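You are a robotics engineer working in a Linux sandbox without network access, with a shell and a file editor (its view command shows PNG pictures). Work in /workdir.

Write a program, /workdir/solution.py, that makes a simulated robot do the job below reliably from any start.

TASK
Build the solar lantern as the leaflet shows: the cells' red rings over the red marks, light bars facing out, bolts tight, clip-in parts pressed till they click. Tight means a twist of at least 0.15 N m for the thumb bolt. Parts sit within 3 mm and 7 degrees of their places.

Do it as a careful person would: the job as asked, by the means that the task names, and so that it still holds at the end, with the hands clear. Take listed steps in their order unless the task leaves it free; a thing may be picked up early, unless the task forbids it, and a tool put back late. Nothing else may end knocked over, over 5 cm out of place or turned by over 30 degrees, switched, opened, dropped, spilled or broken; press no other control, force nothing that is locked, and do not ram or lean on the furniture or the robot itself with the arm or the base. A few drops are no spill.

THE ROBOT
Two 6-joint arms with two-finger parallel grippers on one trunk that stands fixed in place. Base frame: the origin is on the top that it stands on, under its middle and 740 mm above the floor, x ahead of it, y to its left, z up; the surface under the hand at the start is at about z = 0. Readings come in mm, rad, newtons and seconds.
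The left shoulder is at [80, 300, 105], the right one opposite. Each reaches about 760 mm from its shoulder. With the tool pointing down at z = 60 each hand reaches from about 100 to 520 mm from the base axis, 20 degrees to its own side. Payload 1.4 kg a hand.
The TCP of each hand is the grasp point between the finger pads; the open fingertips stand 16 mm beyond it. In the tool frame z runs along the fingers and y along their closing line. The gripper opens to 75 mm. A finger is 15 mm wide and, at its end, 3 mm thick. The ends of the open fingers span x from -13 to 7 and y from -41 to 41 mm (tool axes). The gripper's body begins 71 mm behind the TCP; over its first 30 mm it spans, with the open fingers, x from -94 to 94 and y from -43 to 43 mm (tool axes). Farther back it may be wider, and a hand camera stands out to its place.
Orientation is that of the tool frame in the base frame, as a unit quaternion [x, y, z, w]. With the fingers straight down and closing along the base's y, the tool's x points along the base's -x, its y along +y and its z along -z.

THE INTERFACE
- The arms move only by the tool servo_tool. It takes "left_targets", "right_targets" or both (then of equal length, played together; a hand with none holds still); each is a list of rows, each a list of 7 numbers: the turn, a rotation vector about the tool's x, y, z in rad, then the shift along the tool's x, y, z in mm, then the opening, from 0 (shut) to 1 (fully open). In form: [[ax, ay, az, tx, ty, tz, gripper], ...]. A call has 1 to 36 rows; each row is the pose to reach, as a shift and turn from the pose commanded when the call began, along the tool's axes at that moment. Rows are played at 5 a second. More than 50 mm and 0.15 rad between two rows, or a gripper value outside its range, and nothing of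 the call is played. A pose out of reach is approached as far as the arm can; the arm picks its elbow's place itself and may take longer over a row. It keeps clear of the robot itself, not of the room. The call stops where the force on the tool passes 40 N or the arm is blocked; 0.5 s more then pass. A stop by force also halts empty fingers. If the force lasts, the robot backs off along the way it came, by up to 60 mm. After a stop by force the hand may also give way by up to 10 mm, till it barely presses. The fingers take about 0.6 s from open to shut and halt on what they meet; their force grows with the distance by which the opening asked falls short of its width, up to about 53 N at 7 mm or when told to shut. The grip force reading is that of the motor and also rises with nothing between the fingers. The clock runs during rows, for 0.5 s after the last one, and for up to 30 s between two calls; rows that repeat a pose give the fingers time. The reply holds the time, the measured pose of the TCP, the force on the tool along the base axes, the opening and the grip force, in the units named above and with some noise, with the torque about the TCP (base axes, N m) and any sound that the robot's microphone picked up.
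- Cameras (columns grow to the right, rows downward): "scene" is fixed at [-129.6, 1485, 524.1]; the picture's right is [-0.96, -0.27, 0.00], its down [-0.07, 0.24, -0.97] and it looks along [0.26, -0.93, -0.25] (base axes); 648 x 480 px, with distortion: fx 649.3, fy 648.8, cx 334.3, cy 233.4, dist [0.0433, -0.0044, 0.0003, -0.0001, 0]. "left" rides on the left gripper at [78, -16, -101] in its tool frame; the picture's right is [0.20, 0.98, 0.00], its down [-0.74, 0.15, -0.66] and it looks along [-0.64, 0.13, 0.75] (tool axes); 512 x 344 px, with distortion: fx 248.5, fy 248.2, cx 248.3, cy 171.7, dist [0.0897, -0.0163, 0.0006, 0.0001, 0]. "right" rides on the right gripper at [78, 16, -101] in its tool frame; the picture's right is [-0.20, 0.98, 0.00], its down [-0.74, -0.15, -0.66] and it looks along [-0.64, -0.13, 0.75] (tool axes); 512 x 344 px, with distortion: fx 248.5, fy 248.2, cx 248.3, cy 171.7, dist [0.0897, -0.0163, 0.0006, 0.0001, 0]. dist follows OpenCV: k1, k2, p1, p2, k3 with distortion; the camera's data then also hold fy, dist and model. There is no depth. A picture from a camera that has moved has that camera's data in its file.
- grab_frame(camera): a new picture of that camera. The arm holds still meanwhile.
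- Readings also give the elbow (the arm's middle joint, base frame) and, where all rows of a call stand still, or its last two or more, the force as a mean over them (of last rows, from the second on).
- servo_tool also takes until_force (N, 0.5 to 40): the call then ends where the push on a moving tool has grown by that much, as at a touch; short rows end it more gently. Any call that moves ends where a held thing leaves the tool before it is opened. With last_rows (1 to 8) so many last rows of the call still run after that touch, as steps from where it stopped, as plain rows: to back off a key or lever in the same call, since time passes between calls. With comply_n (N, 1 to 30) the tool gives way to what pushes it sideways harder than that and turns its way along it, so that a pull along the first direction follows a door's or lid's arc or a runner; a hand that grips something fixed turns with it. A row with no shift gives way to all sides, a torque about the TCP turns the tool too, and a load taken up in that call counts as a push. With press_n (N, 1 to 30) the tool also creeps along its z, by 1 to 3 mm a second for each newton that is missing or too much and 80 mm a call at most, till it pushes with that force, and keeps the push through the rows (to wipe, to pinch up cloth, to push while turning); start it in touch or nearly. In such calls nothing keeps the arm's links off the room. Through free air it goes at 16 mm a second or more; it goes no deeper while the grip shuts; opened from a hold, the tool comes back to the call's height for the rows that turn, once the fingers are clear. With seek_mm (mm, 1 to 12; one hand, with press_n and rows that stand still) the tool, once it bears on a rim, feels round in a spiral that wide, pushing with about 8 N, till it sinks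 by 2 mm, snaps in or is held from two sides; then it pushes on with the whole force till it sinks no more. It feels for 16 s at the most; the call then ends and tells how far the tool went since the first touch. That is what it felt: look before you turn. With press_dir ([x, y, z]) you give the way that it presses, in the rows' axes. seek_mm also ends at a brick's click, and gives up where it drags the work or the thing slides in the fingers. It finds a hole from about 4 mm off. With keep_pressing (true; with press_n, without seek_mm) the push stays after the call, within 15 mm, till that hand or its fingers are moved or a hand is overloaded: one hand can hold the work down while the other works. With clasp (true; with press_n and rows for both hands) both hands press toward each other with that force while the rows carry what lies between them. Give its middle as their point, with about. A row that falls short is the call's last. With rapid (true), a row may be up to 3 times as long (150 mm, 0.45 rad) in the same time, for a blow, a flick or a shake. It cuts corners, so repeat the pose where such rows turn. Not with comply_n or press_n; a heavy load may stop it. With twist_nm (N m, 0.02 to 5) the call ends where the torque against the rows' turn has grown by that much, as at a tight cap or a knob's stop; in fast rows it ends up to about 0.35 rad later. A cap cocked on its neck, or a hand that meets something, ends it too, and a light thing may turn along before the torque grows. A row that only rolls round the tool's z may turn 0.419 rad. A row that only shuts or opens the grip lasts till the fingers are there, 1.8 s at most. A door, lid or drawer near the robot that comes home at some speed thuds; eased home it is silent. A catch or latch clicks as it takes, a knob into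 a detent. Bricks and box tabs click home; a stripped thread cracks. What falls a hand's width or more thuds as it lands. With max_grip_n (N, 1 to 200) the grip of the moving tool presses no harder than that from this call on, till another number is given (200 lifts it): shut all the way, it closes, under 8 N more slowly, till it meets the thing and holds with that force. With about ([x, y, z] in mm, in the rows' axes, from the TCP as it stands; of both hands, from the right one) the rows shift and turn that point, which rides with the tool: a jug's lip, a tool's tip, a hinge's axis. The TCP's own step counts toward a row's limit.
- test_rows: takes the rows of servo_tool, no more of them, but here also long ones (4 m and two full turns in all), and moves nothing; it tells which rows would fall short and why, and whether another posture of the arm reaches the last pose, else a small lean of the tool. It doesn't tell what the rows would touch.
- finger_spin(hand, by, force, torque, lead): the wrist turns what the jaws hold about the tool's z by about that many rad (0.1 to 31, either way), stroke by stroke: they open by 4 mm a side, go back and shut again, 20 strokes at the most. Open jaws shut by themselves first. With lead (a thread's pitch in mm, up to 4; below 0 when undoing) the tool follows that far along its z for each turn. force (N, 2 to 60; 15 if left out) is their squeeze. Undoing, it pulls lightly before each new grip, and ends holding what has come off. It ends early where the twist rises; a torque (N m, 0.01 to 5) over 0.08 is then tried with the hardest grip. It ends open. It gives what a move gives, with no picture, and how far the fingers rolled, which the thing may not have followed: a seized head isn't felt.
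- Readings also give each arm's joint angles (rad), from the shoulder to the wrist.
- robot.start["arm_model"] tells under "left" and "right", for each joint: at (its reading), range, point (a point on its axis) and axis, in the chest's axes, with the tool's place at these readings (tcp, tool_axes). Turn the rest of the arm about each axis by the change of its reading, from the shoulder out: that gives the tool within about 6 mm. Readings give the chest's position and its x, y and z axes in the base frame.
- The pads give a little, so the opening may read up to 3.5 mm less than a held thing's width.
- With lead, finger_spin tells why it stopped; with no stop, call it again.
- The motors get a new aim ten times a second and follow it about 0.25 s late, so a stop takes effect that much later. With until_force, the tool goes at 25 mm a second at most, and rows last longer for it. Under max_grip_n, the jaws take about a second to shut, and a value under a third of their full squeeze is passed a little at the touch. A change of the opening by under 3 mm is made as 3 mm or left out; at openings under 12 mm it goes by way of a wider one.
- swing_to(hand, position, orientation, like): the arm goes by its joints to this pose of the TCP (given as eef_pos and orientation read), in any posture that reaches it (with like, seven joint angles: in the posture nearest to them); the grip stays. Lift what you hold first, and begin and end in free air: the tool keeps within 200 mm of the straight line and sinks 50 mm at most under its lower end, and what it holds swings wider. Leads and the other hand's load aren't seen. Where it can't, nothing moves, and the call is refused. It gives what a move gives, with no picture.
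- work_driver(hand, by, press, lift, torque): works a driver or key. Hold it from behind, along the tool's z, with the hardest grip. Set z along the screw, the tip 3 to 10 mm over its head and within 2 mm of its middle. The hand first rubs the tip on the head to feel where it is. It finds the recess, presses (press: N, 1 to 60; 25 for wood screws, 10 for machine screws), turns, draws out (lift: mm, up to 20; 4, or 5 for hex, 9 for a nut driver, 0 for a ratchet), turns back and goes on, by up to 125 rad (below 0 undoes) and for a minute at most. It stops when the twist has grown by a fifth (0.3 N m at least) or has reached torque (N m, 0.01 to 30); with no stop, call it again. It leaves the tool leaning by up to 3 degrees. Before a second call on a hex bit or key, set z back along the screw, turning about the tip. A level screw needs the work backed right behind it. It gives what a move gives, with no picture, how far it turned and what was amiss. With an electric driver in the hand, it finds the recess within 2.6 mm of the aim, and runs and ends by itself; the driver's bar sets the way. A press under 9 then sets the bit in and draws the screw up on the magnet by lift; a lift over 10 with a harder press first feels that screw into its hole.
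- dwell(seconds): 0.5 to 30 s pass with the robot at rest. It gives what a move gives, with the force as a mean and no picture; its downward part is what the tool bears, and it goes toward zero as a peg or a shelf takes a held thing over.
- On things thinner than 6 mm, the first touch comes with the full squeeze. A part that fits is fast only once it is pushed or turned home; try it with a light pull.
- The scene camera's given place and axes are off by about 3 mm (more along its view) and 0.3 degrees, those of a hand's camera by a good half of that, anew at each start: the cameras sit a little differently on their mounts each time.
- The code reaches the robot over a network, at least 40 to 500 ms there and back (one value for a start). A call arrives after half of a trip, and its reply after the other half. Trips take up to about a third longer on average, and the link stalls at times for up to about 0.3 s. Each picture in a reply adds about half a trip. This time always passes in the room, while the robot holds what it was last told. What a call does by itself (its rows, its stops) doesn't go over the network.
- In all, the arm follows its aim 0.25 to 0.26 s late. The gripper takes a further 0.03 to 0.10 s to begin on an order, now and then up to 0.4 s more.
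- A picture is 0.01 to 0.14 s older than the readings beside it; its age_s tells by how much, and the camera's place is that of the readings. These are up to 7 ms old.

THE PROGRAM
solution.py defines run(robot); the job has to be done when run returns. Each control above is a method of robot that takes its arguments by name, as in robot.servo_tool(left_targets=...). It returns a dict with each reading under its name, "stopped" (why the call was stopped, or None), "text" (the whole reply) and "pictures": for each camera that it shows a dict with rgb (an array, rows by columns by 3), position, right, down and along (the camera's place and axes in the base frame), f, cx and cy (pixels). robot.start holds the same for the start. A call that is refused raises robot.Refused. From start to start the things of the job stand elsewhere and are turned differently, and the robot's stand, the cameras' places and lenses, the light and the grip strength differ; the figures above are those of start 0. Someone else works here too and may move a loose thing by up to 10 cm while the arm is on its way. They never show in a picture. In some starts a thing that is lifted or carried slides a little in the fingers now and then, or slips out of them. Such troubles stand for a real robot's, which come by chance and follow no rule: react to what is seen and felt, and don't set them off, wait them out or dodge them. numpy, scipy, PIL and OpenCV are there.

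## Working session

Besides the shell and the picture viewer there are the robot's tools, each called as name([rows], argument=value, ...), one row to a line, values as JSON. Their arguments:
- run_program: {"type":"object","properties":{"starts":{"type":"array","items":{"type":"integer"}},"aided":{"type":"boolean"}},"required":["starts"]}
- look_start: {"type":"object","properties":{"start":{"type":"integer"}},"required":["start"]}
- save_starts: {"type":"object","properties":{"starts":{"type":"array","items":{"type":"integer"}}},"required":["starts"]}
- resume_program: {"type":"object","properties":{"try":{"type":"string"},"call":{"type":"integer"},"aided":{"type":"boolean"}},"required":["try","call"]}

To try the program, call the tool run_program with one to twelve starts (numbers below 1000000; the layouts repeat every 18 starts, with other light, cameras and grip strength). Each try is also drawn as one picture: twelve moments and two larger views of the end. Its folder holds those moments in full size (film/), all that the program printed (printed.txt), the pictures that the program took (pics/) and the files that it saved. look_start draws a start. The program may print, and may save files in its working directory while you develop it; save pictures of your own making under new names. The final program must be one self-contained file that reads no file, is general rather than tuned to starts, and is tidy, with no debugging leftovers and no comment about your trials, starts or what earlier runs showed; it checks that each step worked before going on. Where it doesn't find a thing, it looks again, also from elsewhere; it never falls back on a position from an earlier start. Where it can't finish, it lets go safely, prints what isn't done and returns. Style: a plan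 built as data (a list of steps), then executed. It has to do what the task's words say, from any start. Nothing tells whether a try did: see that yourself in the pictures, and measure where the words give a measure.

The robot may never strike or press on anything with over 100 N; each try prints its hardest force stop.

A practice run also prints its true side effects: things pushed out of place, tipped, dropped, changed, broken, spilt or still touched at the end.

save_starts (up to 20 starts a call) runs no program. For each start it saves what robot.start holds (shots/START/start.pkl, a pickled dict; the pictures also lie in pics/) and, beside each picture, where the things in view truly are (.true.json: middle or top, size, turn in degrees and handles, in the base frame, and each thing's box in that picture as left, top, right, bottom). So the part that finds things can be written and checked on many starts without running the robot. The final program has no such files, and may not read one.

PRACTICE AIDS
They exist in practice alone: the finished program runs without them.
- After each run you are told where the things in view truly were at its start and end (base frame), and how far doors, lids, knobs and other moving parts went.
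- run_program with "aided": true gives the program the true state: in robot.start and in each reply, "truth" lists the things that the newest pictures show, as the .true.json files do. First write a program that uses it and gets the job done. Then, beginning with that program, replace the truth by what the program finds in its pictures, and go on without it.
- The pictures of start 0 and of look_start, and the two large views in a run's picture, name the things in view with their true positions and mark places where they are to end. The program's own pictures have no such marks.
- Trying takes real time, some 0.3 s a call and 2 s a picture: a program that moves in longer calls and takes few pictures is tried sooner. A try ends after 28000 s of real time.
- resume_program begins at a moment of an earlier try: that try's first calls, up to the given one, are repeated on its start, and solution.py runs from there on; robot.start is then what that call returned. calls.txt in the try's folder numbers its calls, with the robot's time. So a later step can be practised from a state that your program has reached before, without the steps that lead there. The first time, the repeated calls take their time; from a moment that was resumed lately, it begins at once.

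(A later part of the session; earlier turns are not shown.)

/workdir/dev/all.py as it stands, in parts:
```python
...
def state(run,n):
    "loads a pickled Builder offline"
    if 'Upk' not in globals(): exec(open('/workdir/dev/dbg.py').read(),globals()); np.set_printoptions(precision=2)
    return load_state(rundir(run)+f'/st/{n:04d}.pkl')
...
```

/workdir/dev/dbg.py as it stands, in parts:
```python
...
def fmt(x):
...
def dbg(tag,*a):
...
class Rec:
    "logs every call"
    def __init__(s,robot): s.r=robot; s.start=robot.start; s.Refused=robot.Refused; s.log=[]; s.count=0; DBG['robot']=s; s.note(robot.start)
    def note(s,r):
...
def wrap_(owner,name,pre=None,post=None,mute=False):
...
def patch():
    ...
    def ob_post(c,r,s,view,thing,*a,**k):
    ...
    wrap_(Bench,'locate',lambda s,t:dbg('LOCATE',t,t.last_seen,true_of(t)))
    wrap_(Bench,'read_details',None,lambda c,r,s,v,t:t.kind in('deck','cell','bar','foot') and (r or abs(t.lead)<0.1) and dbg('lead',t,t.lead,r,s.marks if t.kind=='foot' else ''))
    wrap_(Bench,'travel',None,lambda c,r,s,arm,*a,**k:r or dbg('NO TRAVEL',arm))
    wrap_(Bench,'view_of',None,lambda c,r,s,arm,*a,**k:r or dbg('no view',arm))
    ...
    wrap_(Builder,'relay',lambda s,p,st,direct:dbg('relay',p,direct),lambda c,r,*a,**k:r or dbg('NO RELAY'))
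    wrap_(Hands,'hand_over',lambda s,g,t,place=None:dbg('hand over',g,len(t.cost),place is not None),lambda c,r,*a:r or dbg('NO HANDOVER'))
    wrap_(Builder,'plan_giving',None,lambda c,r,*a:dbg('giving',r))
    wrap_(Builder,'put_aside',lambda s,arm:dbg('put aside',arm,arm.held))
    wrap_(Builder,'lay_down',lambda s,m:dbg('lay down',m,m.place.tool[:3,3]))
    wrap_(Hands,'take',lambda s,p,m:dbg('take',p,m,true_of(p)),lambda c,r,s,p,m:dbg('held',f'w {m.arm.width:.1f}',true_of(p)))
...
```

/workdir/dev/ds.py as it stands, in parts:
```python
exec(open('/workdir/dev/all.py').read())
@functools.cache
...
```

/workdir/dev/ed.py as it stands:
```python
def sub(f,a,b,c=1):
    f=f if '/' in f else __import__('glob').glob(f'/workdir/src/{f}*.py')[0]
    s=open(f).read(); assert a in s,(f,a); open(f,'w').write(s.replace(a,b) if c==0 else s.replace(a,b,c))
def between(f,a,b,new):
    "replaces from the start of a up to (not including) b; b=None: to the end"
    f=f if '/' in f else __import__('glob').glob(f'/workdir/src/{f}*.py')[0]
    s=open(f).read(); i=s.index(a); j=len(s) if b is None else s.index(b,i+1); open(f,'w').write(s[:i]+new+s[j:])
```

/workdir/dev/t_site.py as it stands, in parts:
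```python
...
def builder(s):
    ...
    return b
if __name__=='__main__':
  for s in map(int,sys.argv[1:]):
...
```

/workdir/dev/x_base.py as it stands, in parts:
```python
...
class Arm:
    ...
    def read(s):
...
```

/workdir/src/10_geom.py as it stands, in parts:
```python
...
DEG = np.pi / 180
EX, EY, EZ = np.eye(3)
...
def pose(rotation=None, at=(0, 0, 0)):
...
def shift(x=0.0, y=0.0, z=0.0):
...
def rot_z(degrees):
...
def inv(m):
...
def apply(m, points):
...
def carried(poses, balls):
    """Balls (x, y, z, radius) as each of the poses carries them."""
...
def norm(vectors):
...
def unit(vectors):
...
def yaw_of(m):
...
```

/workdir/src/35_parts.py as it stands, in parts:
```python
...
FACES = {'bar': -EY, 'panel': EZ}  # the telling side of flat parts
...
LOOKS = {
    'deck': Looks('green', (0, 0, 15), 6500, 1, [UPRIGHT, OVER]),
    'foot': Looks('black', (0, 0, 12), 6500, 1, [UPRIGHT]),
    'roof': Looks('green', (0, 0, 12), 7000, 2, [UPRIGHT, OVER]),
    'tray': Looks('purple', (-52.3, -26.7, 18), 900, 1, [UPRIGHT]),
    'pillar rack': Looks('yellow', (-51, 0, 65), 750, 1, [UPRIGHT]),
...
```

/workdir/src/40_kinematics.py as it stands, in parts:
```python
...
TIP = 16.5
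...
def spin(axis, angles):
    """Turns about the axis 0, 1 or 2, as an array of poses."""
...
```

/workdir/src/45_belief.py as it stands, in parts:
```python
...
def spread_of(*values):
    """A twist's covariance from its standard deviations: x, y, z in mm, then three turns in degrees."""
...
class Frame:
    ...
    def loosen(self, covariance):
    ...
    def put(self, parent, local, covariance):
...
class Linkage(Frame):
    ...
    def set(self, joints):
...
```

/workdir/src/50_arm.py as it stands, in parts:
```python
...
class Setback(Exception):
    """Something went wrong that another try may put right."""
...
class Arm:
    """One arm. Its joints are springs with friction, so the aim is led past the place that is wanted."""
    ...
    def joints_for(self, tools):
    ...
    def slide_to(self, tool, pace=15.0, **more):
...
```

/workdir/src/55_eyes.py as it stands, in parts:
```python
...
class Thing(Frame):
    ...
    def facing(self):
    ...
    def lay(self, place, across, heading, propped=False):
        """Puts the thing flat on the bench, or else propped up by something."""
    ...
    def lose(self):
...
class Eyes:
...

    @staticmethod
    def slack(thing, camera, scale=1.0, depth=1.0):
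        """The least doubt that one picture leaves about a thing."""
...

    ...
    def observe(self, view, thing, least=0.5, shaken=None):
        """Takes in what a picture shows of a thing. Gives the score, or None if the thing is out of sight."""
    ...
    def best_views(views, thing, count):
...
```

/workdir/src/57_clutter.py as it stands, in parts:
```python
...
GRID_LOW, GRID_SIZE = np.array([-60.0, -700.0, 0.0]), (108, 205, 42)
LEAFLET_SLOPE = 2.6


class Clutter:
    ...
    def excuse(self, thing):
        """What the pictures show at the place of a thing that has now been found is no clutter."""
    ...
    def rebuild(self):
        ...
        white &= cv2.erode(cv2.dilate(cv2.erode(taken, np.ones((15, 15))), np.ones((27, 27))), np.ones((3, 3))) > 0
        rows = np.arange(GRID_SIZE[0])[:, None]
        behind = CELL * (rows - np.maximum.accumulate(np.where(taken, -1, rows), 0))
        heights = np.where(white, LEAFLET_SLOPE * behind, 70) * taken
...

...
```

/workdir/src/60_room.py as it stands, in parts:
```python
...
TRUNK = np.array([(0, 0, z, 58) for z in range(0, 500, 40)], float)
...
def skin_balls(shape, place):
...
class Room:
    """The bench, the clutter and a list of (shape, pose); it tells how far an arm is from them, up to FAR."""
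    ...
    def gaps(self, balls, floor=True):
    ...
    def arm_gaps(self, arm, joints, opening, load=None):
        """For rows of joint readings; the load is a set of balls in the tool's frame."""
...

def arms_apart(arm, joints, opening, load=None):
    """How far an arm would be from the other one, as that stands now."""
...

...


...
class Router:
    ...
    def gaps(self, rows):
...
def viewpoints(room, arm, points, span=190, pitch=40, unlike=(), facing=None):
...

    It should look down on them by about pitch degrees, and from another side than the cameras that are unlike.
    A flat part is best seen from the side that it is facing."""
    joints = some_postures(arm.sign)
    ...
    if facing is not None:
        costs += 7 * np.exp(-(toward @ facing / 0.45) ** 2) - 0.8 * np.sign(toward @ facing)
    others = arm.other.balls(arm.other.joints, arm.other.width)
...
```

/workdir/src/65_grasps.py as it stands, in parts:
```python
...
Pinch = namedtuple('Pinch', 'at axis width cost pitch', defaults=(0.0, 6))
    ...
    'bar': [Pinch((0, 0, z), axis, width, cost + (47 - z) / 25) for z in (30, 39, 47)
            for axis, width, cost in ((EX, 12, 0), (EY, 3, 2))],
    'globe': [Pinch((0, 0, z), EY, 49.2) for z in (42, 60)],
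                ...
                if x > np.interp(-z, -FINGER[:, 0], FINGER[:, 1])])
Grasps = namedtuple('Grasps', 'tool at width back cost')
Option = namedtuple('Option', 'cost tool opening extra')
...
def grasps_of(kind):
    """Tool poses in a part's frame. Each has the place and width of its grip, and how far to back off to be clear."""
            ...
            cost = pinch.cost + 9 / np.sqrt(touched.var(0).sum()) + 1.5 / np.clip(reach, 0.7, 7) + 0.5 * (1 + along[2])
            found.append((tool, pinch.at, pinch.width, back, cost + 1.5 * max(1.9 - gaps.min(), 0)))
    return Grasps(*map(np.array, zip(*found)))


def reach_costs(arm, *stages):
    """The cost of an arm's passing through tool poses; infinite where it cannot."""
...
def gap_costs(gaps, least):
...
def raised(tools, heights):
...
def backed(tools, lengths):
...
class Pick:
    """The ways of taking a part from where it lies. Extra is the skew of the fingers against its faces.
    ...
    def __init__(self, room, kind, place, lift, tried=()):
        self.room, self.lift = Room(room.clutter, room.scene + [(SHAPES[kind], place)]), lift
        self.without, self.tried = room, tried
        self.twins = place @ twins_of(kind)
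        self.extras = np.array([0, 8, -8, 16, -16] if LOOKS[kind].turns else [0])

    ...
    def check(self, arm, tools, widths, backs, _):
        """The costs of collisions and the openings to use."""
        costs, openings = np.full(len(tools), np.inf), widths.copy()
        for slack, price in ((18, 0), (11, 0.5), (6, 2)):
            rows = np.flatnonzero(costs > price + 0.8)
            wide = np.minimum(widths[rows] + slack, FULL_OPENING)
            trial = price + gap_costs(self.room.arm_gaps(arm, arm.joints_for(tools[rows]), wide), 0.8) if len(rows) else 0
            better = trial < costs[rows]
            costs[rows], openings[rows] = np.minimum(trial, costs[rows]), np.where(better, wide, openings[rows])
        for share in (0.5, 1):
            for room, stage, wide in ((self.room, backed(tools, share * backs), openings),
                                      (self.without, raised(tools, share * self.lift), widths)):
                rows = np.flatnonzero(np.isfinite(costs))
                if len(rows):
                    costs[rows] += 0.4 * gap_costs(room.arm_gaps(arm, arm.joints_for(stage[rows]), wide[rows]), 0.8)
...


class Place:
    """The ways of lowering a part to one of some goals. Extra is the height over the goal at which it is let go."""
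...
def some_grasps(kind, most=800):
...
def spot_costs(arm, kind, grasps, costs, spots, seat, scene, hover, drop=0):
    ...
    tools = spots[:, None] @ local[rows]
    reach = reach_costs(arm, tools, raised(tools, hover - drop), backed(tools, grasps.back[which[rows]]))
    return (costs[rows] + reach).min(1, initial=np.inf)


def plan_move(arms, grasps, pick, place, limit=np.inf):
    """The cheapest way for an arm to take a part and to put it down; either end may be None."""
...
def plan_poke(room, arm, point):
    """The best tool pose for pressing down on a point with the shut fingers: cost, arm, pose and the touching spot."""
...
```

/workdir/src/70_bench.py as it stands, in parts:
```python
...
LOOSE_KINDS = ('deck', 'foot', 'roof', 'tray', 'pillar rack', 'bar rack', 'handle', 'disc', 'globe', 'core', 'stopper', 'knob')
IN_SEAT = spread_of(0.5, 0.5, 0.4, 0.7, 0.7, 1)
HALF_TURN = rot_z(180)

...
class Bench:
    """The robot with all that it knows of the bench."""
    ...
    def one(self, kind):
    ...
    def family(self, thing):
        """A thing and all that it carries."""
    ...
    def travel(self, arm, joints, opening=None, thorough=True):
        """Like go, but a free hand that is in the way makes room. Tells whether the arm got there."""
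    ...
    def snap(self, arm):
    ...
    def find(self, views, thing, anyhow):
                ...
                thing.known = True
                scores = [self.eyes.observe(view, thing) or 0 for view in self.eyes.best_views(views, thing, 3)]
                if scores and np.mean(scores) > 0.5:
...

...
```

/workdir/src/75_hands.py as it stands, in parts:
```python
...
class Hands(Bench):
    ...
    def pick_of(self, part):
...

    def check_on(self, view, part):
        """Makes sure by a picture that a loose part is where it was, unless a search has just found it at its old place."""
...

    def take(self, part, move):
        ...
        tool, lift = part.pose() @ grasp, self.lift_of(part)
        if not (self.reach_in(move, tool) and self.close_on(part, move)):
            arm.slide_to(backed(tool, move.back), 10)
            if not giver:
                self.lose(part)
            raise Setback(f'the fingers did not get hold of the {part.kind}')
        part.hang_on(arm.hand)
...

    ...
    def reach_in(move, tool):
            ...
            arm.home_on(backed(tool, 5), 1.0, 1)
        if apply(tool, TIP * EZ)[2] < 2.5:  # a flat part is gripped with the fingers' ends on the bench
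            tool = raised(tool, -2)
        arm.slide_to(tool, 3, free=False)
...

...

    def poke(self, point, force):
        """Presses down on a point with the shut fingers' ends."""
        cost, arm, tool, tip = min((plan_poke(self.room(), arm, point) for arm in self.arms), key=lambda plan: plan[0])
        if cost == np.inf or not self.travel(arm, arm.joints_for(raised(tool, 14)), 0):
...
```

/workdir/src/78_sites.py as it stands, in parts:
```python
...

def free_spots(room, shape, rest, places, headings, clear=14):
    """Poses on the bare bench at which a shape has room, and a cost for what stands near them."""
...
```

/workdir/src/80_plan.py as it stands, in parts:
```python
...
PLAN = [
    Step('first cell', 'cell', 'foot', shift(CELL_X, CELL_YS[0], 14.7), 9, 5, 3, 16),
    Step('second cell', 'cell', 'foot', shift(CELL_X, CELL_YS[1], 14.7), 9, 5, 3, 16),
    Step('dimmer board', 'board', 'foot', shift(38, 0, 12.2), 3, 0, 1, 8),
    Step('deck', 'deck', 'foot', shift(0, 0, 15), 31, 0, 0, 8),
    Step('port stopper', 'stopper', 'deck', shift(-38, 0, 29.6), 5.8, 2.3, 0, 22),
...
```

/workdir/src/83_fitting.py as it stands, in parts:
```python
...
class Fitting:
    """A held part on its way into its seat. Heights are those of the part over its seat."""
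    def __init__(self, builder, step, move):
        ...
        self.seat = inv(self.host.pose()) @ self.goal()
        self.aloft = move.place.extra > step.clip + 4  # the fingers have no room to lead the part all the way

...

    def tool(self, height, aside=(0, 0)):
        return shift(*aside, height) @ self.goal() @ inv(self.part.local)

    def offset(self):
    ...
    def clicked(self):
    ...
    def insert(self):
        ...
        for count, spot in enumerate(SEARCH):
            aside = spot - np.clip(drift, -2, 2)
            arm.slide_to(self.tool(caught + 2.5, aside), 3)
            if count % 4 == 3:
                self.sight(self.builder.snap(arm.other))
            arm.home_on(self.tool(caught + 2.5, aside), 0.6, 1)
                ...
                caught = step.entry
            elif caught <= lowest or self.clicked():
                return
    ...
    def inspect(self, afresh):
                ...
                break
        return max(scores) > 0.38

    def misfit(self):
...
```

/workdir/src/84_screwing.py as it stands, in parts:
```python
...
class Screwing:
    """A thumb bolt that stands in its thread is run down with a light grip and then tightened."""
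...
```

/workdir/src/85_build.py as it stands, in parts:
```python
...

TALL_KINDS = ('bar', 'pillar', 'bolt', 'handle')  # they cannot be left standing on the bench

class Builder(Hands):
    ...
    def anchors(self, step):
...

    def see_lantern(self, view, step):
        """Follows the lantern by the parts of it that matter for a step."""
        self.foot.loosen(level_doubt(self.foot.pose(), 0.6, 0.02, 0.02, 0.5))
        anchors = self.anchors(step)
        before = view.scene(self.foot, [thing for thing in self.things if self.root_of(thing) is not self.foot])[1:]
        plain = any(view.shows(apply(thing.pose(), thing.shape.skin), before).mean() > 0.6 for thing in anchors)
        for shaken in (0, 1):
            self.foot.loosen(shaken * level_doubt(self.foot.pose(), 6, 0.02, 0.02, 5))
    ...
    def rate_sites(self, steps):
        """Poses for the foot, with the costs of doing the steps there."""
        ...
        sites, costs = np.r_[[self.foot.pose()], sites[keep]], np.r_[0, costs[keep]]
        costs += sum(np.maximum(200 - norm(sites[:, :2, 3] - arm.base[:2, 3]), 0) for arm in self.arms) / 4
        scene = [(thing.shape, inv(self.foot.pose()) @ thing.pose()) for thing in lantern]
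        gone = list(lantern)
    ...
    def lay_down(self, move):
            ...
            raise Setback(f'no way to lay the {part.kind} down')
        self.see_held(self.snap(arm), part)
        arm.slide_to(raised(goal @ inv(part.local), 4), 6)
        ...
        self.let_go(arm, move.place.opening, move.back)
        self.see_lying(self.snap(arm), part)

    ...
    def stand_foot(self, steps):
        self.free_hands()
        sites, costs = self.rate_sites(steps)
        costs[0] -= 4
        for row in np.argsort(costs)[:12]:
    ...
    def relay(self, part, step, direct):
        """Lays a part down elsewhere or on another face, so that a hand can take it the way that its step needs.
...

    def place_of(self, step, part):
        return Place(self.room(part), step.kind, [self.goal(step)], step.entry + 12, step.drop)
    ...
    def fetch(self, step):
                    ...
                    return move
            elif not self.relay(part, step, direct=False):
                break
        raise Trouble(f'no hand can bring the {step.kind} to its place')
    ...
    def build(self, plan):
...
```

View /tmp/a.png

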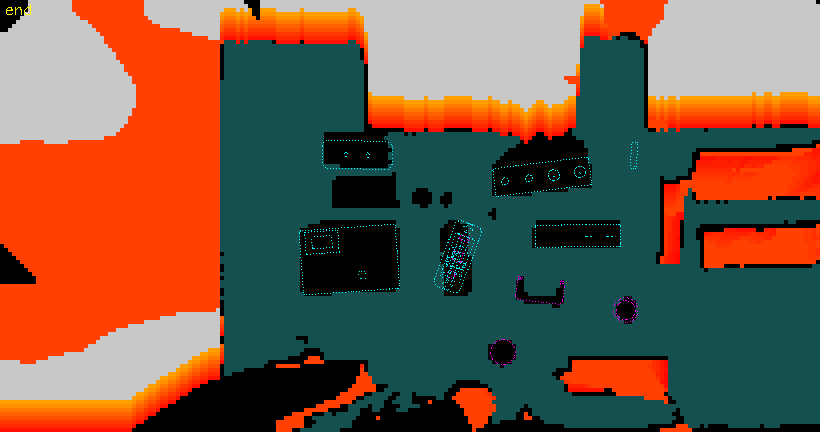

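```bash
cd /workdir; cp -r src bak/src_026b; cat > /tmp/e1.py <<'E'
exec(open('dev/ed.py').read())
# A: the leaflet stands at the back
sub('57',"LEAFLET_SLOPE = 2.6\n","LEAFLET_SLOPE, LEAFLET_NEAREST = 2.6, 360.0  # the leaflet leans back, beyond the kit\n")
sub('57',"        rows = np.arange(GRID_SIZE[0])[:, None]\n","        white &= cells[:, :, 0, 0] > LEAFLET_NEAREST\n        rows = np.arange(GRID_SIZE[0])[:, None]\n")
# B: trunk
sub('60',"def arms_apart(",'''def trunk_gaps(arm, tools):
    """Roughly how far a hand and its forearm are from the trunk."""
    balls = carried(tools, [(-44, 0, -166, 42), (-70, 0, -86, 48), (84, 0, -108, 36)])
    stand = arm.base[:2, 3]
    line = balls[..., 0, :2] - stand
    nearest = stand + line * np.clip(-line @ stand / norm(line) ** 2, 0, 1)[..., None]
    return np.minimum((norm(balls[..., :2]) - balls[..., 3]).min(-1), norm(nearest) - 42) - TRUNK[0, 3] - 10


def arms_apart(''')
sub('65',"""    reach = reach_costs(arm, tools, raised(tools, hover - drop), backed(tools, grasps.back[which[rows]]))
    return (costs[rows] + reach).min(1, initial=np.inf)""","""    backs = backed(tools, grasps.back[which[rows]])
    reach = reach_costs(arm, tools, raised(tools, hover - drop), backs) + 4 * gap_costs(trunk_gaps(arm, backs), 10)
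    return (costs[rows] + reach).min(1, initial=np.inf)""")
# D: flat parts
sub('65',"""        self.without, self.tried = room, tried
""","""        self.without, self.tried = room, tried
        self.sunk = 2.2 * (kind in FACES)  # the fingers' ends may bear on what a flat part lies on
""")
sub('65',"""            trial = price + gap_costs(self.room.arm_gaps(arm, arm.joints_for(tools[rows]), wide), 0.8) if len(rows) else 0
""","""            trial = price + gap_costs(self.room.arm_gaps(arm, joints[rows], wide), 0.8) if len(rows) else 0
""")
sub('65',"""        costs, openings = np.full(len(tools), np.inf), widths.copy()
        for slack, price in ((18, 0)""","""        costs, openings = np.full(len(tools), np.inf), widths.copy()
        joints = arm.joints_for(raised(tools, self.sunk))
        for slack, price in ((18, 0)""")
sub('65',"""            costs[rows], openings[rows] = np.minimum(trial, costs[rows]), np.where(better, wide, openings[rows])
        for share in (0.5, 1):
            for room, stage""","""            costs[rows], openings[rows] = np.minimum(trial, costs[rows]), np.where(better, wide, openings[rows])
        rows = np.flatnonzero(np.isfinite(costs))
        if len(rows):
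            costs[rows[self.without.arm_gaps(arm, joints[rows], widths[rows] + 2) < 0]] = np.inf
        for share in (0.5, 1):
            for room, stage""")
sub('65',"""            for axis, width, cost in ((EX, 12, 0), (EY, 3, 2))],""","""            for axis, width, cost in ((EX, 12, 0), (EY, 3, 1))] + [Pinch((0, 0, 14), EX, 12, 1.5)],""")
sub('65',"""            found.append((tool, pinch.at, pinch.width, back, cost + 1.5 * max(1.9 - gaps.min(), 0)))""",
"""            if kind in FACES and abs(unit(apply(tool, HAND_EYE) - shape.middle) @ FACES[kind]) < 0.36:
                cost += 2.5
            found.append((tool, pinch.at, pinch.width, back, cost + 1.5 * max(1.9 - gaps.min(), 0)))""")
sub('65',"Grasps = namedtuple(","HAND_EYE = np.array([78.0, 0.0, -101.0])  # about where a hand has its camera, which cannot follow a flat part edge-on\nGrasps = namedtuple(")
sub('60',"costs += 7 * np.exp(-(toward @ facing / 0.45) ** 2) - 0.8 * np.sign(toward @ facing)","costs += ((np.abs(toward @ facing) - 0.63) / 0.21) ** 2 - 0.8 * np.sign(toward @ facing)")
sub('60',"A flat part is best seen from the side that it is facing.","A flat part is best seen aslant, from the side that it is facing.")
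sub('75',"""    @staticmethod
    def reach_in(move, tool):""","""    def reach_in(self, part, move, tool):""")
sub('75',"self.reach_in(move, tool)","self.reach_in(part, move, tool)")
sub('75',"""        if apply(tool, TIP * EZ)[2] < 2.5:  # a flat part is gripped with the fingers' ends on the bench
""","""        beneath = self.room(part) if part.kind in FACES else Room(None, [])
        if beneath.gaps(carried(tool[None], [(0, side * move.width / 2, TIP, 2.5) for side in (-1, 1)]))[0] < 0:
""")
sub('75',"""        \"\"\"Takes the open fingers to a pose. Tells whether nothing was in their way.\"\"\"""","""        \"\"\"Takes the open fingers to a pose, and onto what a flat part lies on. Tells whether nothing was in their way.\"\"\"""")
# E: look again after a miss
sub('75',"""            if not giver:
                self.lose(part)
""","""            if not giver and len(part.tried) % 2:
                part.loosen(4 * IN_SEAT)
                self.check_on(self.snap(arm), part)
            elif not giver:
                self.lose(part)
""")
# F
sub('70',"scores = [self.eyes.observe(view, thing) or 0 for view in self.eyes.best_views(views, thing, 3)]","scores = [self.eyes.observe(view, thing, shaken=ASKEW) or 0 for view in self.eyes.best_views(views, thing, 3)]")
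sub('70',"IN_SEAT = spread_of(0.5, 0.5, 0.4, 0.7, 0.7, 1)\n","IN_SEAT, ASKEW = spread_of(0.5, 0.5, 0.4, 0.7, 0.7, 1), spread_of(2, 2, 2, 3, 3, 3)\n")
# G
sub('83',"        return max(scores) > 0.38\n","        return max(scores) > (0.48 if self.step.kind == 'bar' else 0.38) and self.offset()[2] > -4\n")
# I
sub('85',"""        anchors = self.anchors(step)
""","""        anchors = self.anchors(step)
        if anchors[-1].kind == 'core':
            anchors[-1].loosen(CORE_PLAY)
""")
sub('85',"TALL_KINDS =","CORE_PLAY = spread_of(0.08, 0.08, 0, 0.15, 0.15, 0.8)\nTALL_KINDS =")
# J
sub('83',"""    def tool(self, height, aside=(0, 0)):
        return shift(*aside, height) @ self.goal() @ inv(self.part.local)""","""    def tool(self, height, aside=(0, 0)):
        return shift(*aside, height) @ self.goal() @ rot_z(self.askew) @ inv(self.part.local)""")
sub('83',"        self.aloft = move","        self.askew = 0.0\n        self.aloft = move")
sub('83',"""            aside = spot - np.clip(drift, -2, 2)
""","""            aside = spot - np.clip(drift, -2, 2)
            if LOOKS[step.kind].turns and count > 1:
                self.askew = (-1) ** count * 0.2 * norm(spot) / norm(self.part.shape.high[:2]) / DEG
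""")
sub('83',"            elif caught <= lowest or self.clicked():","            elif caught <= max(lowest, 1.15 * step.drop) or self.clicked():")
# C: shove
sub('78',"def free_spots(",'''def shoves(shape, place):
    """Ways of pushing a thing along the bench: where a finger starts, its stroke, and about where the thing ends."""
    middle = apply(place, shape.middle)
    skin = apply(place, shape.skin) - middle
    ways = [sign * unit(axis * (1, 1, 0)) for axis in place[:3, :3].T if abs(axis[2]) < 0.5 for sign in (1, -1)]
    for length, share, way, run_up in itertools.product((40, 65), (0.75, -0.75, 0), ways, (14, 26)):
        side = np.cross(EZ, way)
        lever, hold = share * (skin @ side).max(), (shape.reach / 2) ** 2
        step = length / (lever ** 2 + hold)
        start = middle * (1, 1, 0) + lever * side + ((skin @ way).min() - run_up) * way
        yield start, (length + run_up - 6) * way, shift(*middle + step * hold * way) @ spin(2, -step * lever) @ shift(*-middle) @ place


def free_spots(''')
sub('85',"    def place_of(self",'''    def shove(self, part):
        """Pushes or rakes a part that no hand can take to where one can. Tells whether it did."""
        room, grasps = self.room(part), some_grasps(part.kind)
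        if part.parent or plan_move(self.arms, grasps, self.pick_of(part), None):
            return False
        for start, stroke, goal in shoves(part.shape, part.pose()):
            cost, arm, tool, _ = self.plan_touch(start + EZ)
            tools = raised(tool, 6), shift(*stroke) @ raised(tool, 6)
            if (cost + reach_costs(arm, tools[1]) < np.inf and room.gaps(skin_balls(part.shape, raised(goal, 1))[None], floor=False) > 8
                    and room.arm_gaps(arm, arm.joints_for(np.linspace(*tools, 4)), 0.0).min() > 3
                    and plan_move(self.arms, grasps, Pick(room, part.kind, goal, 22), None, 12)
                    and self.travel(arm, arm.joints_for(raised(tool, 14)), 0)):
                arm.slide_to(tools[0], 3)
                arm.slide_to(tools[1], 5, free=False)
                arm.slide_to(raised(shift(*-4 * unit(stroke)) @ arm.hand.pose(), 30), 8)
                part.local = goal
                self.lose(part)
                return True
        return False

    def place_of(self''')
sub('85',"""            elif not self.relay(part, step, direct=False):
""","""            elif not (self.relay(part, step, direct=False) or self.shove(part)):
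""")
sub('85',"""        sites, costs = self.rate_sites(steps)
""","""        if self.shove(self.foot):
            raise Setback('the foot had to be pushed')
        sites, costs = self.rate_sites(steps)
""")
sub('75',"""    def poke(self, point, force):""","""    def plan_touch(self, point):
        return min((plan_poke(self.room(), arm, point) for arm in self.arms), key=lambda plan: plan[0])

    def poke(self, point, force):""")
sub('75',"cost, arm, tool, tip = min((plan_poke(self.room(), arm, point) for arm in self.arms), key=lambda plan: plan[0])","cost, arm, tool, tip = self.plan_touch(point)")
sub('dev/dbg.py',"    wrap_(Builder,'plan_giving'","    wrap_(Builder,'shove',None,lambda c,r,s,p:(r or p.kind!='foot') and dbg('shove',p,r))\n    wrap_(Builder,'plan_giving'")
E
python3 /tmp/e1.py
cat > dev/dry.py <<'E'
"""plans a whole build offline: python3 dev/dry.py layouts... [j=jitter seed]"""
exec(open('/workdir/dev/all.py').read())
LOG=[]
def note(*a): LOG.append(' '.join(map(fmt,a)))
def mock():
    def follow(s,path,opening=None,free=True,**o):
        if opening is not None: s.opening=opening; s.width=s.width if s.held else opening
        s.joints=s.aim=np.array(path[-1]); s.linkage.set(s.joints); return True
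    Arm.follow=follow; Arm.play=lambda *a,**k:True; Arm.home_on=lambda *a,**k:None; Arm.anchor=lambda s:None
    def grip(s,o,f=200): s.opening=s.width=o
    Arm.grip=grip
    def close_on(part,move): move.arm.width=move.width; move.arm.opening=0; return True
    Hands.close_on=staticmethod(close_on)
    Bench.snap=lambda s,arm:'view'; Eyes.observe=lambda *a,**k:0.8
    for c,n in ((Builder,'see_lantern'),(Hands,'see_held'),(Hands,'check_on'),(Hands,'see_lying'),(Bench,'read_details'),(Fitting,'feel'),(Screwing,'look')): setattr(c,n,lambda *a,**k:False)
    def secure(s):
        if s.step.clip and s.move.place.extra>0.7*s.step.clip:
            c=s.builder.plan_touch(apply(s.part.pose(),s.part.shape.high*EZ))[0]
            if c==np.inf: note('NO POKE',s.step.name)
        s.part.put(s.host,s.seat,IN_SEAT)
    Fitting.secure=secure; Fitting.doubt=lambda s:0.5; Fitting.astray=lambda s:False
    def lower(s,aside,lowest): s.arm.slide_to(s.tool(max(s.move.place.extra,0))); return 0
    Fitting.lower=lower; Fitting.hover=lambda s:s.lower(0,0)
    Screwing.sweep=lambda s:False; Screwing.tighten=lambda s:True
    def locate(s,t):
        t.lay(t.pose(),1,1); return True
    Bench.locate=locate
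    wrap_(Bench,'travel',None,lambda c,r,s,arm,*a,**k:r or note('NO TRAVEL',arm))
    wrap_(Bench,'view_of',None,lambda c,r,s,arm,*a,**k:r or note('noview',arm))
    wrap_(Hands,'take',lambda s,p,m:note(f'{p.kind[:5]}:{m.arm.side[0]}{m.cost:.0f}'))
    wrap_(Builder,'lay_down',lambda s,m:note('LAY'))
    wrap_(Hands,'hand_over',None,lambda c,r,*a:note('HAND',bool(r)))
    wrap_(Builder,'shove',None,lambda c,r,s,p:(r or p.kind!='foot') and note('SHOVE',r))
    wrap_(Screwing,'__init__',None,lambda c,r,s,*a:note(f'screw{len(s.tools)}'))
def first_state(s):
    d=[d for d in sorted(glob.glob(f'/workdir/runs/0[2-9]*_start*')) if int(d.split('start')[1])%18==s and os.path.exists(d+'/st/0034.pkl')][-1]
    return state(os.path.basename(d)[:3]+':'+d.split('start')[1],34)
if __name__=='__main__':
    done=False
    for s in map(int,sys.argv[1:]):
        b=first_state(s); t=time.time(); LOG.clear()
        if not done: mock(); done=True
        b.survey=lambda:None
        try: b.build(PLAN); r='ok'
        except (Trouble,Setback) as e: r='FAIL '+str(e)
        print(s,r,f'{time.time()-t:.0f}s foot',fmt(b.foot.pose()[:2,3].round()),round(yaw_of(b.foot.pose())),'|',' '.join(LOG),flush=True)
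E
(python3 dev/dry.py 9 1 3 5 7 11 13 15 > /tmp/d1.txt 2>&1 &); timeout 570 python3 dev/dry.py 17 0 2 4 6 > /tmp/d2.txt 2>&1; cat /tmp/d1.txt /tmp/d2.txt
```

```text
9 FAIL no hand can bring the handle to its place 192s foot [369. 301.] 156 | cell:l6 cell:l6 board:l6 deck:l3 stopp:l7 LAY stopp:l8 LAY stopp:l5 knob:l5 core:l2 bar:l4 bar:l6 bar:l6 bar:l9 globe:l2 disc:l5 pilla:l2 pilla:l3 SHOVE True roof:l4 LAY roof:l4 bolt:l5 bolt:l5 screw18 screw18 panel:l7 SHOVE False
1 ok 108s foot [402. -10.] 160 | foot:r4 LAY cell:l6 cell:l4 LAY cell:l6 board:l6 deck:l3 stopp:l7 stopp:r10 HAND True knob:r5 core:l3 bar:l5 bar:r6 bar:r6 bar:r9 globe:l3 disc:r7 pilla:r3 pilla:r3 roof:l4 bolt:r5 bolt:r5 screw13 screw16 panel:l9 handl:r6
3 ok 133s foot [322. -96.] -167 | cell:l7 cell:r9 board:r6 deck:l3 stopp:l7 stopp:r10 HAND True knob:r5 core:r2 bar:r4 NO TRAVEL left bar:r6 bar:r6 bar:r8 globe:r2 disc:r5 pilla:r2 pilla:r2 roof:r7 bolt:r5 bolt:r5 screw16 screw21 panel:r10 handl:r3
5 ok 106s foot [234. -180.] 140 | foot:l5 LAY cell:l7 cell:l10 board:l7 deck:r3 stopp:l8 LAY stopp:r5 knob:l5 core:l3 bar:l5 bar:r6 bar:r6 bar:r6 globe:r2 disc:r5 pilla:r3 pilla:l3 roof:l5 bolt:r5 bolt:r5 screw21 screw21 panel:l10 handl:l8
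17 ok 140s foot [262. -180.] 20 | foot:r5 LAY cell:r7 cell:r7 board:r6 deck:l4 LAY deck:r4 stopp:l9 stopp:r10 HAND True knob:r5 core:r2 bar:r4 bar:r8 bar:r6 bar:r6 globe:r2 disc:r5 pilla:r3 pilla:r2 roof:r4 bolt:r5 bolt:r5 screw18 screw21 panel:r9 handl:l7
0 ok 120s foot [346. 24.] 160 | foot:l4 LAY cell:l6 cell:l6 board:l6 deck:l3 stopp:l9 stopp:r10 HAND True knob:l5 core:l2 bar:l5 bar:r6 bar:r6 bar:r9 globe:l3 disc:l6 pilla:r3 pilla:r2 roof:l4 bolt:r5 bolt:r5 screw16 screw17 panel:l8 handl:r7 LAY handl:r7
2 ok 113s foot [374. -44.] -20 | foot:r4 LAY cell:l7 cell:l6 board:l7 deck:l3 stopp:l7 stopp:r10 HAND True knob:r5 core:r2 bar:r4 bar:r8 bar:r8 bar:r6 globe:l3 disc:r6 pilla:r3 pilla:r3 roof:l4 bolt:r5 bolt:r5 screw18 screw15 panel:l9 handl:r7
4 ok 113s foot [306. -68.] -27 | cell:l6 cell:l6 board:l6 deck:l4 stopp:l7 stopp:r10 HAND True knob:r5 core:r2 bar:r4 bar:r6 bar:r8 bar:r6 globe:l3 disc:r5 pilla:r2 pilla:r3 roof:l4 bolt:r5 bolt:r5 screw20 screw17 panel:l8 handl:l6 LAY handl:l11
```

```bash
cd /workdir; for d in runs/02[46]_start*; do echo -n "${d#runs/} "; grep -m1 -A1 "take cell" $d/dbg.txt >/dev/null; python3 - <<E
import re
t=open('$d/dbg.txt').read()
m=re.search(r'lay down.*\[(.*)\]',t.split('before first cell')[0])
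s=t.split('before port stopper',1)[-1].split('before dimmer knob')[0]
print(m.group(1) if m else 'stay', 'stopper:',s.count('lay down'),'lays',s.count('hand over'),'hand', 'all hand',t.count('hand over'))
E
done; cat /tmp/d1.txt | cut -c1-400
```

```text
024_start0 346.  24.  20.5 stopper: 2 lays 0 hand all hand 0
024_start11 stay stopper: 2 lays 0 hand all hand 0
024_start12 150.2 -76.6 20.4 stopper: 1 lays 0 hand all hand 0
024_start13 stay stopper: 2 lays 0 hand all hand 0
024_start14 stay stopper: 3 lays 0 hand all hand 0
024_start15 290.  92.  20.5 stopper: 2 lays 0 hand all hand 0
024_start16 178. -78.  20.5 stopper: 2 lays 0 hand all hand 0
024_start17 stay stopper: 0 lays 0 hand all hand 0
024_start7 262.  24.  20.5 stopper: 2 lays 0 hand all hand 0
024_start9 stay stopper: 1 lays 0 hand all hand 0
026_start1 400.7 24.5 20.4 stopper: 0 lays 1 hand all hand 1
026_start11 290.  24.  20.5 stopper: 0 lays 1 hand all hand 3
026_start12 149.8 -79.4 20.4 stopper: 1 lays 0 hand all hand 1
026_start13 206. -44.  20.5 stopper: 0 lays 1 hand all hand 2
026_start14 250.4 -49.6 20.2 stopper: 0 lays 1 hand all hand 1
026_start15 290.  92.  20.5 stopper: 0 lays 1 hand all hand 1
026_start16 178. -44.  20.5 stopper: 0 lays 1 hand all hand 2
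026_start17 151.3 92.5 20.4 stopper: 3 lays 4 hand all hand 7
026_start2 374. -44.  20.5 stopper: 5 lays 0 hand all hand 0
026_start9 178. -78.  20.5 stopper: 0 lays 1 hand all hand 1
9 FAIL no hand can bring the handle to its place 192s foot [369. 301.] 156 | cell:l6 cell:l6 board:l6 deck:l3 stopp:l7 LAY stopp:l8 LAY stopp:l5 knob:l5 core:l2 bar:l4 bar:l6 bar:l6 bar:l9 globe:l2 disc:l5 pilla:l2 pilla:l3 SHOVE True roof:l4 LAY roof:l4 bolt:l5 bolt:l5 screw18 screw18 panel:l7 SHOVE False
1 ok 108s foot [402. -10.] 160 | foot:r4 LAY cell:l6 cell:l4 LAY cell:l6 board:l6 deck:l3 stopp:l7 stopp:r10 HAND True knob:r5 core:l3 bar:l5 bar:r6 bar:r6 bar:r9 globe:l3 disc:r7 pilla:r3 pilla:r3 roof:l4 bolt:r5 bolt:r5 screw13 screw16 panel:l9 handl:r6
3 ok 133s foot [322. -96.] -167 | cell:l7 cell:r9 board:r6 deck:l3 stopp:l7 stopp:r10 HAND True knob:r5 core:r2 bar:r4 NO TRAVEL left bar:r6 bar:r6 bar:r8 globe:r2 disc:r5 pilla:r2 pilla:r2 roof:r7 bolt:r5 bolt:r5 screw16 screw21 panel:r10 handl:r3
5 ok 106s foot [234. -180.] 140 | foot:l5 LAY cell:l7 cell:l10 board:l7 deck:r3 stopp:l8 LAY stopp:r5 knob:l5 core:l3 bar:l5 bar:r6 bar:r6 bar:r6 globe:r2 disc:r5 pilla:r3 pilla:l3 roof:l5 bolt:r5 bolt:r5 screw21 screw21 panel:l10 handl:l8
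```

```bash
cd /workdir; (python3 dev/dry.py 8 10 12 14 16 > /tmp/d2.txt 2>&1 &) ; cat > /tmp/r6.py <<'E'
exec(open('/workdir/dev/dry.py').read().split("if __name__")[0])
b=first_state(9)
sc=spot_costs; rec=[]
def spy(arm,kind,*a,**k):
    r=sc(arm,kind,*a,**k); rec.append((kind,arm.side,r)); return r
spot_costs=spy
sites,costs=b.rate_sites(PLAN)
for row in [0]+list(np.argsort(costs)[:8]):
    place=Place(b.room(b.foot),'foot',[sites[row]],22,0)
    print(row,sites[row][:2,3],round(yaw_of(sites[row])),costs[row].round(1),bool(plan_move(b.arms,grasps_of('foot'),b.pick_of(b.foot),place)),' '.join(f'{rec[k][0][:4]}{min(rec[k][2][row],rec[k+1][2][row]):.0f}' for k in range(0,len(rec),2)))
print(b.one('handle').pose())
E
python3 /tmp/r6.py
```

```text
0 [369.46 300.96] 156 80.4 True cell5 cell4 boar5 deck3 stop11 bar3 bar5 bar5 bar7 roof18 bolt5 bolt5 pane5
20 [262.  24.] 140 79.6 True cell5 cell4 boar5 deck4 stop11 bar3 bar5 bar5 bar5 roof18 bolt5 bolt5 pane5
1 [262. -10.] 140 79.9 True cell5 cell5 boar5 deck4 stop11 bar3 bar5 bar5 bar5 roof18 bolt5 bolt5 pane6
43 [262.  24.] 120 80.1 True cell5 cell5 boar5 deck4 stop11 bar3 bar5 bar5 bar5 roof18 bolt5 bolt5 pane5
0 [369.46 300.96] 156 80.4 True cell5 cell4 boar5 deck3 stop11 bar3 bar5 bar5 bar7 roof18 bolt5 bolt5 pane5
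18 [262.  24.] -40 80.4 False cell5 cell4 boar5 deck4 stop11 bar3 bar5 bar5 bar5 roof18 bolt5 bolt5 pane5
119 [290.  24.] 120 80.6 True cell5 cell4 boar5 deck3 stop11 bar3 bar5 bar5 bar5 roof18 bolt5 bolt5 pane5
15 [262. -10.] 100 81.0 True cell5 cell5 boar5 deck4 stop11 bar3 bar5 bar6 bar5 roof18 bolt5 bolt5 pane6
24 [262. -10.] 120 81.3 True cell5 cell5 boar5 deck4 stop11 bar5 bar5 bar5 bar5 roof18 bolt5 bolt5 pane5
[[1. 0. 0. 0.]
 [0. 1. 0. 0.]
 [0. 0. 1. 0.]
 [0. 0. 0. 1.]]
```

```bash
cd /workdir; cat > /tmp/e2.py <<'E'
exec(open('dev/ed.py').read())
sub('85',"""        costs += sum(np.maximum(200 - norm(sites[:, :2, 3] - arm.base[:2, 3]), 0) for arm in self.arms) / 4
""","""        spans = cdist(sites[:, :2, 3], [arm.base[:2, 3] for arm in self.arms])
        costs += (np.maximum(200 - spans, 0) / 4 + np.maximum(spans - 520, 0) / 12).sum(1)
""")
sub('dev/dry.py',"""    return state(os.path.basename(d)[:3]+':'+d.split('start')[1],34)""","""    run=os.path.basename(d)[:3]+':'+d.split('start')[1]
    c=state(run,int(sorted(os.listdir(d+'/st'))[1][:4])); b=state(run,34)
    for t,u in zip(b.things,c.things):
        if not t.known and t.parent is None:
            t.lay(u.pose(),1,1)
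            for e in b.family(t): e.known=True; b.clutter.excuse(e)
    return b""")
E
python3 /tmp/e2.py; for d in runs/02[346]_start*; do awk '/STATE before thumb bolt/{p=1} /STATE before tight/{p=0} p' $d/dbg.txt | awk '/STATE/{if(s)print s; s=""} /peck/{m=$0; sub(/.*-> \[/,"",m); split(m,a," "); s=s sprintf("%.0f ",a[3])} /take/{s=s $4 " " $6 " " $9"/"$15 ": "} END{if(s)print s}' | awk -v d=${d#runs/} 'NF>6{print d,$0}'; done
```

```text
023_start5 right w22 36/36: 122 123 122 2 
024_start0 right w22 42/41: 122 122 122 123 122 122 122 122 122 122 122 122 122 122 122 0 
024_start15 right w22 42/42: 122 122 122 122 122 122 122 122 65 58 0 
024_start7 right w22 42/42: 122 121 121 121 121 121 121 121 121 121 121 121 121 -1 
026_start1 right w22 48/48: 122 122 122 1 
026_start13 left w22 36/36: 122 122 122 1 
026_start15 right w22 48/48: 122 122 122 122 123 0 
```

```bash
cd /workdir; for r in 024_start0 024_start7 024_start15; do echo == $r; awk '/STATE before thumb bolt/{p=1; s=""} /STATE before tight/{p=0} p{s=s"\n"$0; if(/peck/)n++; if(/STATE/)n=0; if(/misfit/&&n>6)print s}' runs/$r/dbg.txt | cut -c1-185 | awk '!/peck/||(++k<=5)||/\] -> \[[^ ]+ +[^ ]+ +-?[0-9]\./' | head -24; done
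```

```text
== 024_start0

575 STATE before thumb bolt 1 t=1173 cpu=163
575 take bolt right c5.0 w22 | lean 42 x0 o40 c0.8 | lean 41 x0 o34 c1.5 no truth
577 see r bolt 0.87 [0.9 1.6 -0.6 -0.6 -0.  0.1]
584 see r bolt 0.87 [-0. -3.2 -0.7 -1.7 -0.  0. ]
584 held w 20.6 true [467.0, -257.0, 122.0] yaw -82.0 tilt 1 (belief [465.5 -265.1 121.5] -83) on foot [-211.  228.8 122. ]
589 see r bolt 0.71
588 see l foot 0.77; deck 0.74; roof 0.70 [0.2 1.3 0.1 -0.3 -0. -0.1]; bolt 0.67 [2.7 3.  0.8 1.5 -0.6 0.1]
592 see r bolt 0.71
591 see l roof 0.92 [-1.7 -1.1 -0.7 -0.2 -0.  0.3]; bolt 0.74 [-1.2 3.  0.6 1.  0.3 -0. ]
595 see r bolt 0.80
594 see l roof 0.91; bolt 0.77
595 insert doubt 0.70
598 peck [0. 0.] -> [-0.9  4.6 122.1  1.5  0.1  0.1] lowest 2.50
601 peck [-1.2 -0.4] -> [-3.3  1.7 122.1  0.7  0.3  0.1] lowest 2.50
604 peck [-0.6 -2.1] -> [1.1  1.5 122.3  1.1 -0.2  0.2] lowest 2.50
607 see r bolt 0.79
606 see l roof 0.91; bolt 0.79 [0.6 -0.6 0.4 -0.4 -0.2 0. ]
609 peck [-0.5 -0.5] -> [0.2  3.6 122.6  1.2  0.1 -0.1] lowest 2.50
611 peck [-2.6 -1.5] -> [-0.2 -0.2 122.3  1.  0.1 -0.2] lowest 2.50
619 see r bolt 0.79
618 see l roof 0.91; bolt 0.78 [-0.3 0.9 -0.4 0.3 0.1 -0. ]
632 see r bolt 0.78
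631 see l roof 0.91; bolt 0.79
== 024_start7

661 STATE before thumb bolt 2 t=1324 cpu=190
661 take bolt right c4.9 w22 | lean 42 x0 o40 c0.8 | lean 42 x0 o34 c1.4 true [437.0, -262.0, 74.0] yaw -92.0 tilt 1 (belief [434.4 -266.6  74.2] -92) on foot [65.9 -330.5  74. ]
663 see r bolt 0.80 [-0.7 1.7 0.2 -0.3 0.  0.3]
670 see r bolt 0.80 [0.4 -3.3 -0.4 -1.7 -0.2 0. ]
670 held w 20.0 true [436.0, -262.0, 118.0] yaw -92.0 tilt 2 (belief [431.2 -266.7 118. ] -92) on foot [65. -330.1 118. ]
674 see r bolt 0.85 [0.2 -1.2 0.1 -0.3 -0.  0. ]
673 see l foot 0.81; deck 0.73; roof 0.82; bolt 0.66 [1.5 4.  1.5 1.2 -0.2 0.1]
677 see r bolt 0.86
676 see l foot 0.30; deck 0.62 [0.5 1.4 -0.  0.1 -0. -0.1]; roof 0.87 [-1.2 1.3 0.5 -0.3 -0.2 0.1]; bolt 0.68 [-1.1 3.1 -0.1 0.8 -0.1 0.2]
680 see r bolt 0.88
679 see l foot 0.42; deck 0.67 [-0.5 0.9 0.  0.  0. -0.3]; roof 0.89; bolt 0.74
680 insert doubt 0.51
683 peck [0. 0.] -> [1.  0.6 121.6  0.6  0.1 -0.2] lowest 2.50
686 peck [-0.7 0.4] -> [-2.2  1.5 121.4  0.4  0.3 -0. ] lowest 2.50
689 peck [-0.3 -1.2] -> [2.1  0.1 121.4  0.5  0.  -0.3] lowest 2.50
692 see r bolt 0.86
691 see l foot 0.36; deck 0.69 [-0.8 0.5 0.  0.  0.  0.1]; roof 0.88; bolt 0.76
695 peck [0. 0.6] -> [-1.  2.6 121.3  1.1  0.5  0. ] lowest 2.50
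698 peck [-1.8 -0.7] -> [-2.1 -0.3 121.2  1.  0.3 -0.1] lowest 2.50
706 see r bolt 0.84
705 see l foot 0.48; deck 0.89; roof 0.89; bolt 0.78
720 see r bolt 0.82
719 see l foot 0.50; deck 0.87; roof 0.88; bolt 0.79 [0.5 -1.1 -0.1 -0.3 -0.2 0. ]
== 024_start15

678 STATE before thumb bolt 1 t=1263 cpu=172
678 take bolt right c4.9 w22 | lean 42 x0 o40 c0.9 | lean 42 x0 o34 c1.4 no truth
680 see r bolt 0.90 [0.7 1.3 0.3 -0.2 0.1 0.1]
687 see r bolt 0.84 [1.8 -2.8 -0. -1.5 -1.2 -0.1]
687 held w 20.4 no truth
692 see r bolt 0.81 [0.2 -1.1 0.1 -0.3 -0.  0. ]
691 see l foot 0.75 [-1.3 0.8 0.1 0.  0.2 -0.1]; deck 0.80; roof 0.81 [1.1 -0.5 -0.2 0.1 0.1 0. ]; bolt 0.78 [2.4 3.4 0.8 1. -0.1 0.1]
695 see r bolt 0.76
694 see l foot 0.76 [-1.2 -1.  0.4 -0.1 0.1 0.3]; deck 0.75; roof 0.82 [0.7 0.1 -0.7 0.1 0.1 0.2]; bolt 0.81 [-0.2 2.  0.8 0.5 -0.1 0.1]
698 see r bolt 0.82
697 see l foot 0.87; deck 0.75; roof 0.81; bolt 0.76
698 insert doubt 0.67
701 peck [0. 0.] -> [0.8  6.2 122.4  1.7 -0.  -0.1] lowest 2.50
705 peck [-1.5 -0.3] -> [-0.6  6.1 122.1  1.8  0.4 -0.5] lowest 2.50
708 peck [-1.8 -2.1] -> [-1.1  3.6 122.1  1.5  0.3  0.3] lowest 2.50
711 see r bolt 0.81
710 see l foot 0.86; deck 0.73; roof 0.81; bolt 0.76
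713 peck [-1.3 -1.1] -> [-2.5  4.1 122.2  1.6  0.4  0.2] lowest 2.50
716 peck [-2.8 -2.2] -> [-0.8  1.8 122.2  1.4  0.4 -0.2] lowest 2.50
724 see r bolt 0.79
723 see l foot 0.83; deck 0.71; roof 0.78; bolt 0.80
749 peck [-0.6 -2.9] -> [2.2 3.4 0.2 0.9 0.1 -0.1] lowest 2.50
749 release [2.2 3.4 0.2 0.9 0.1 -0.1]
```

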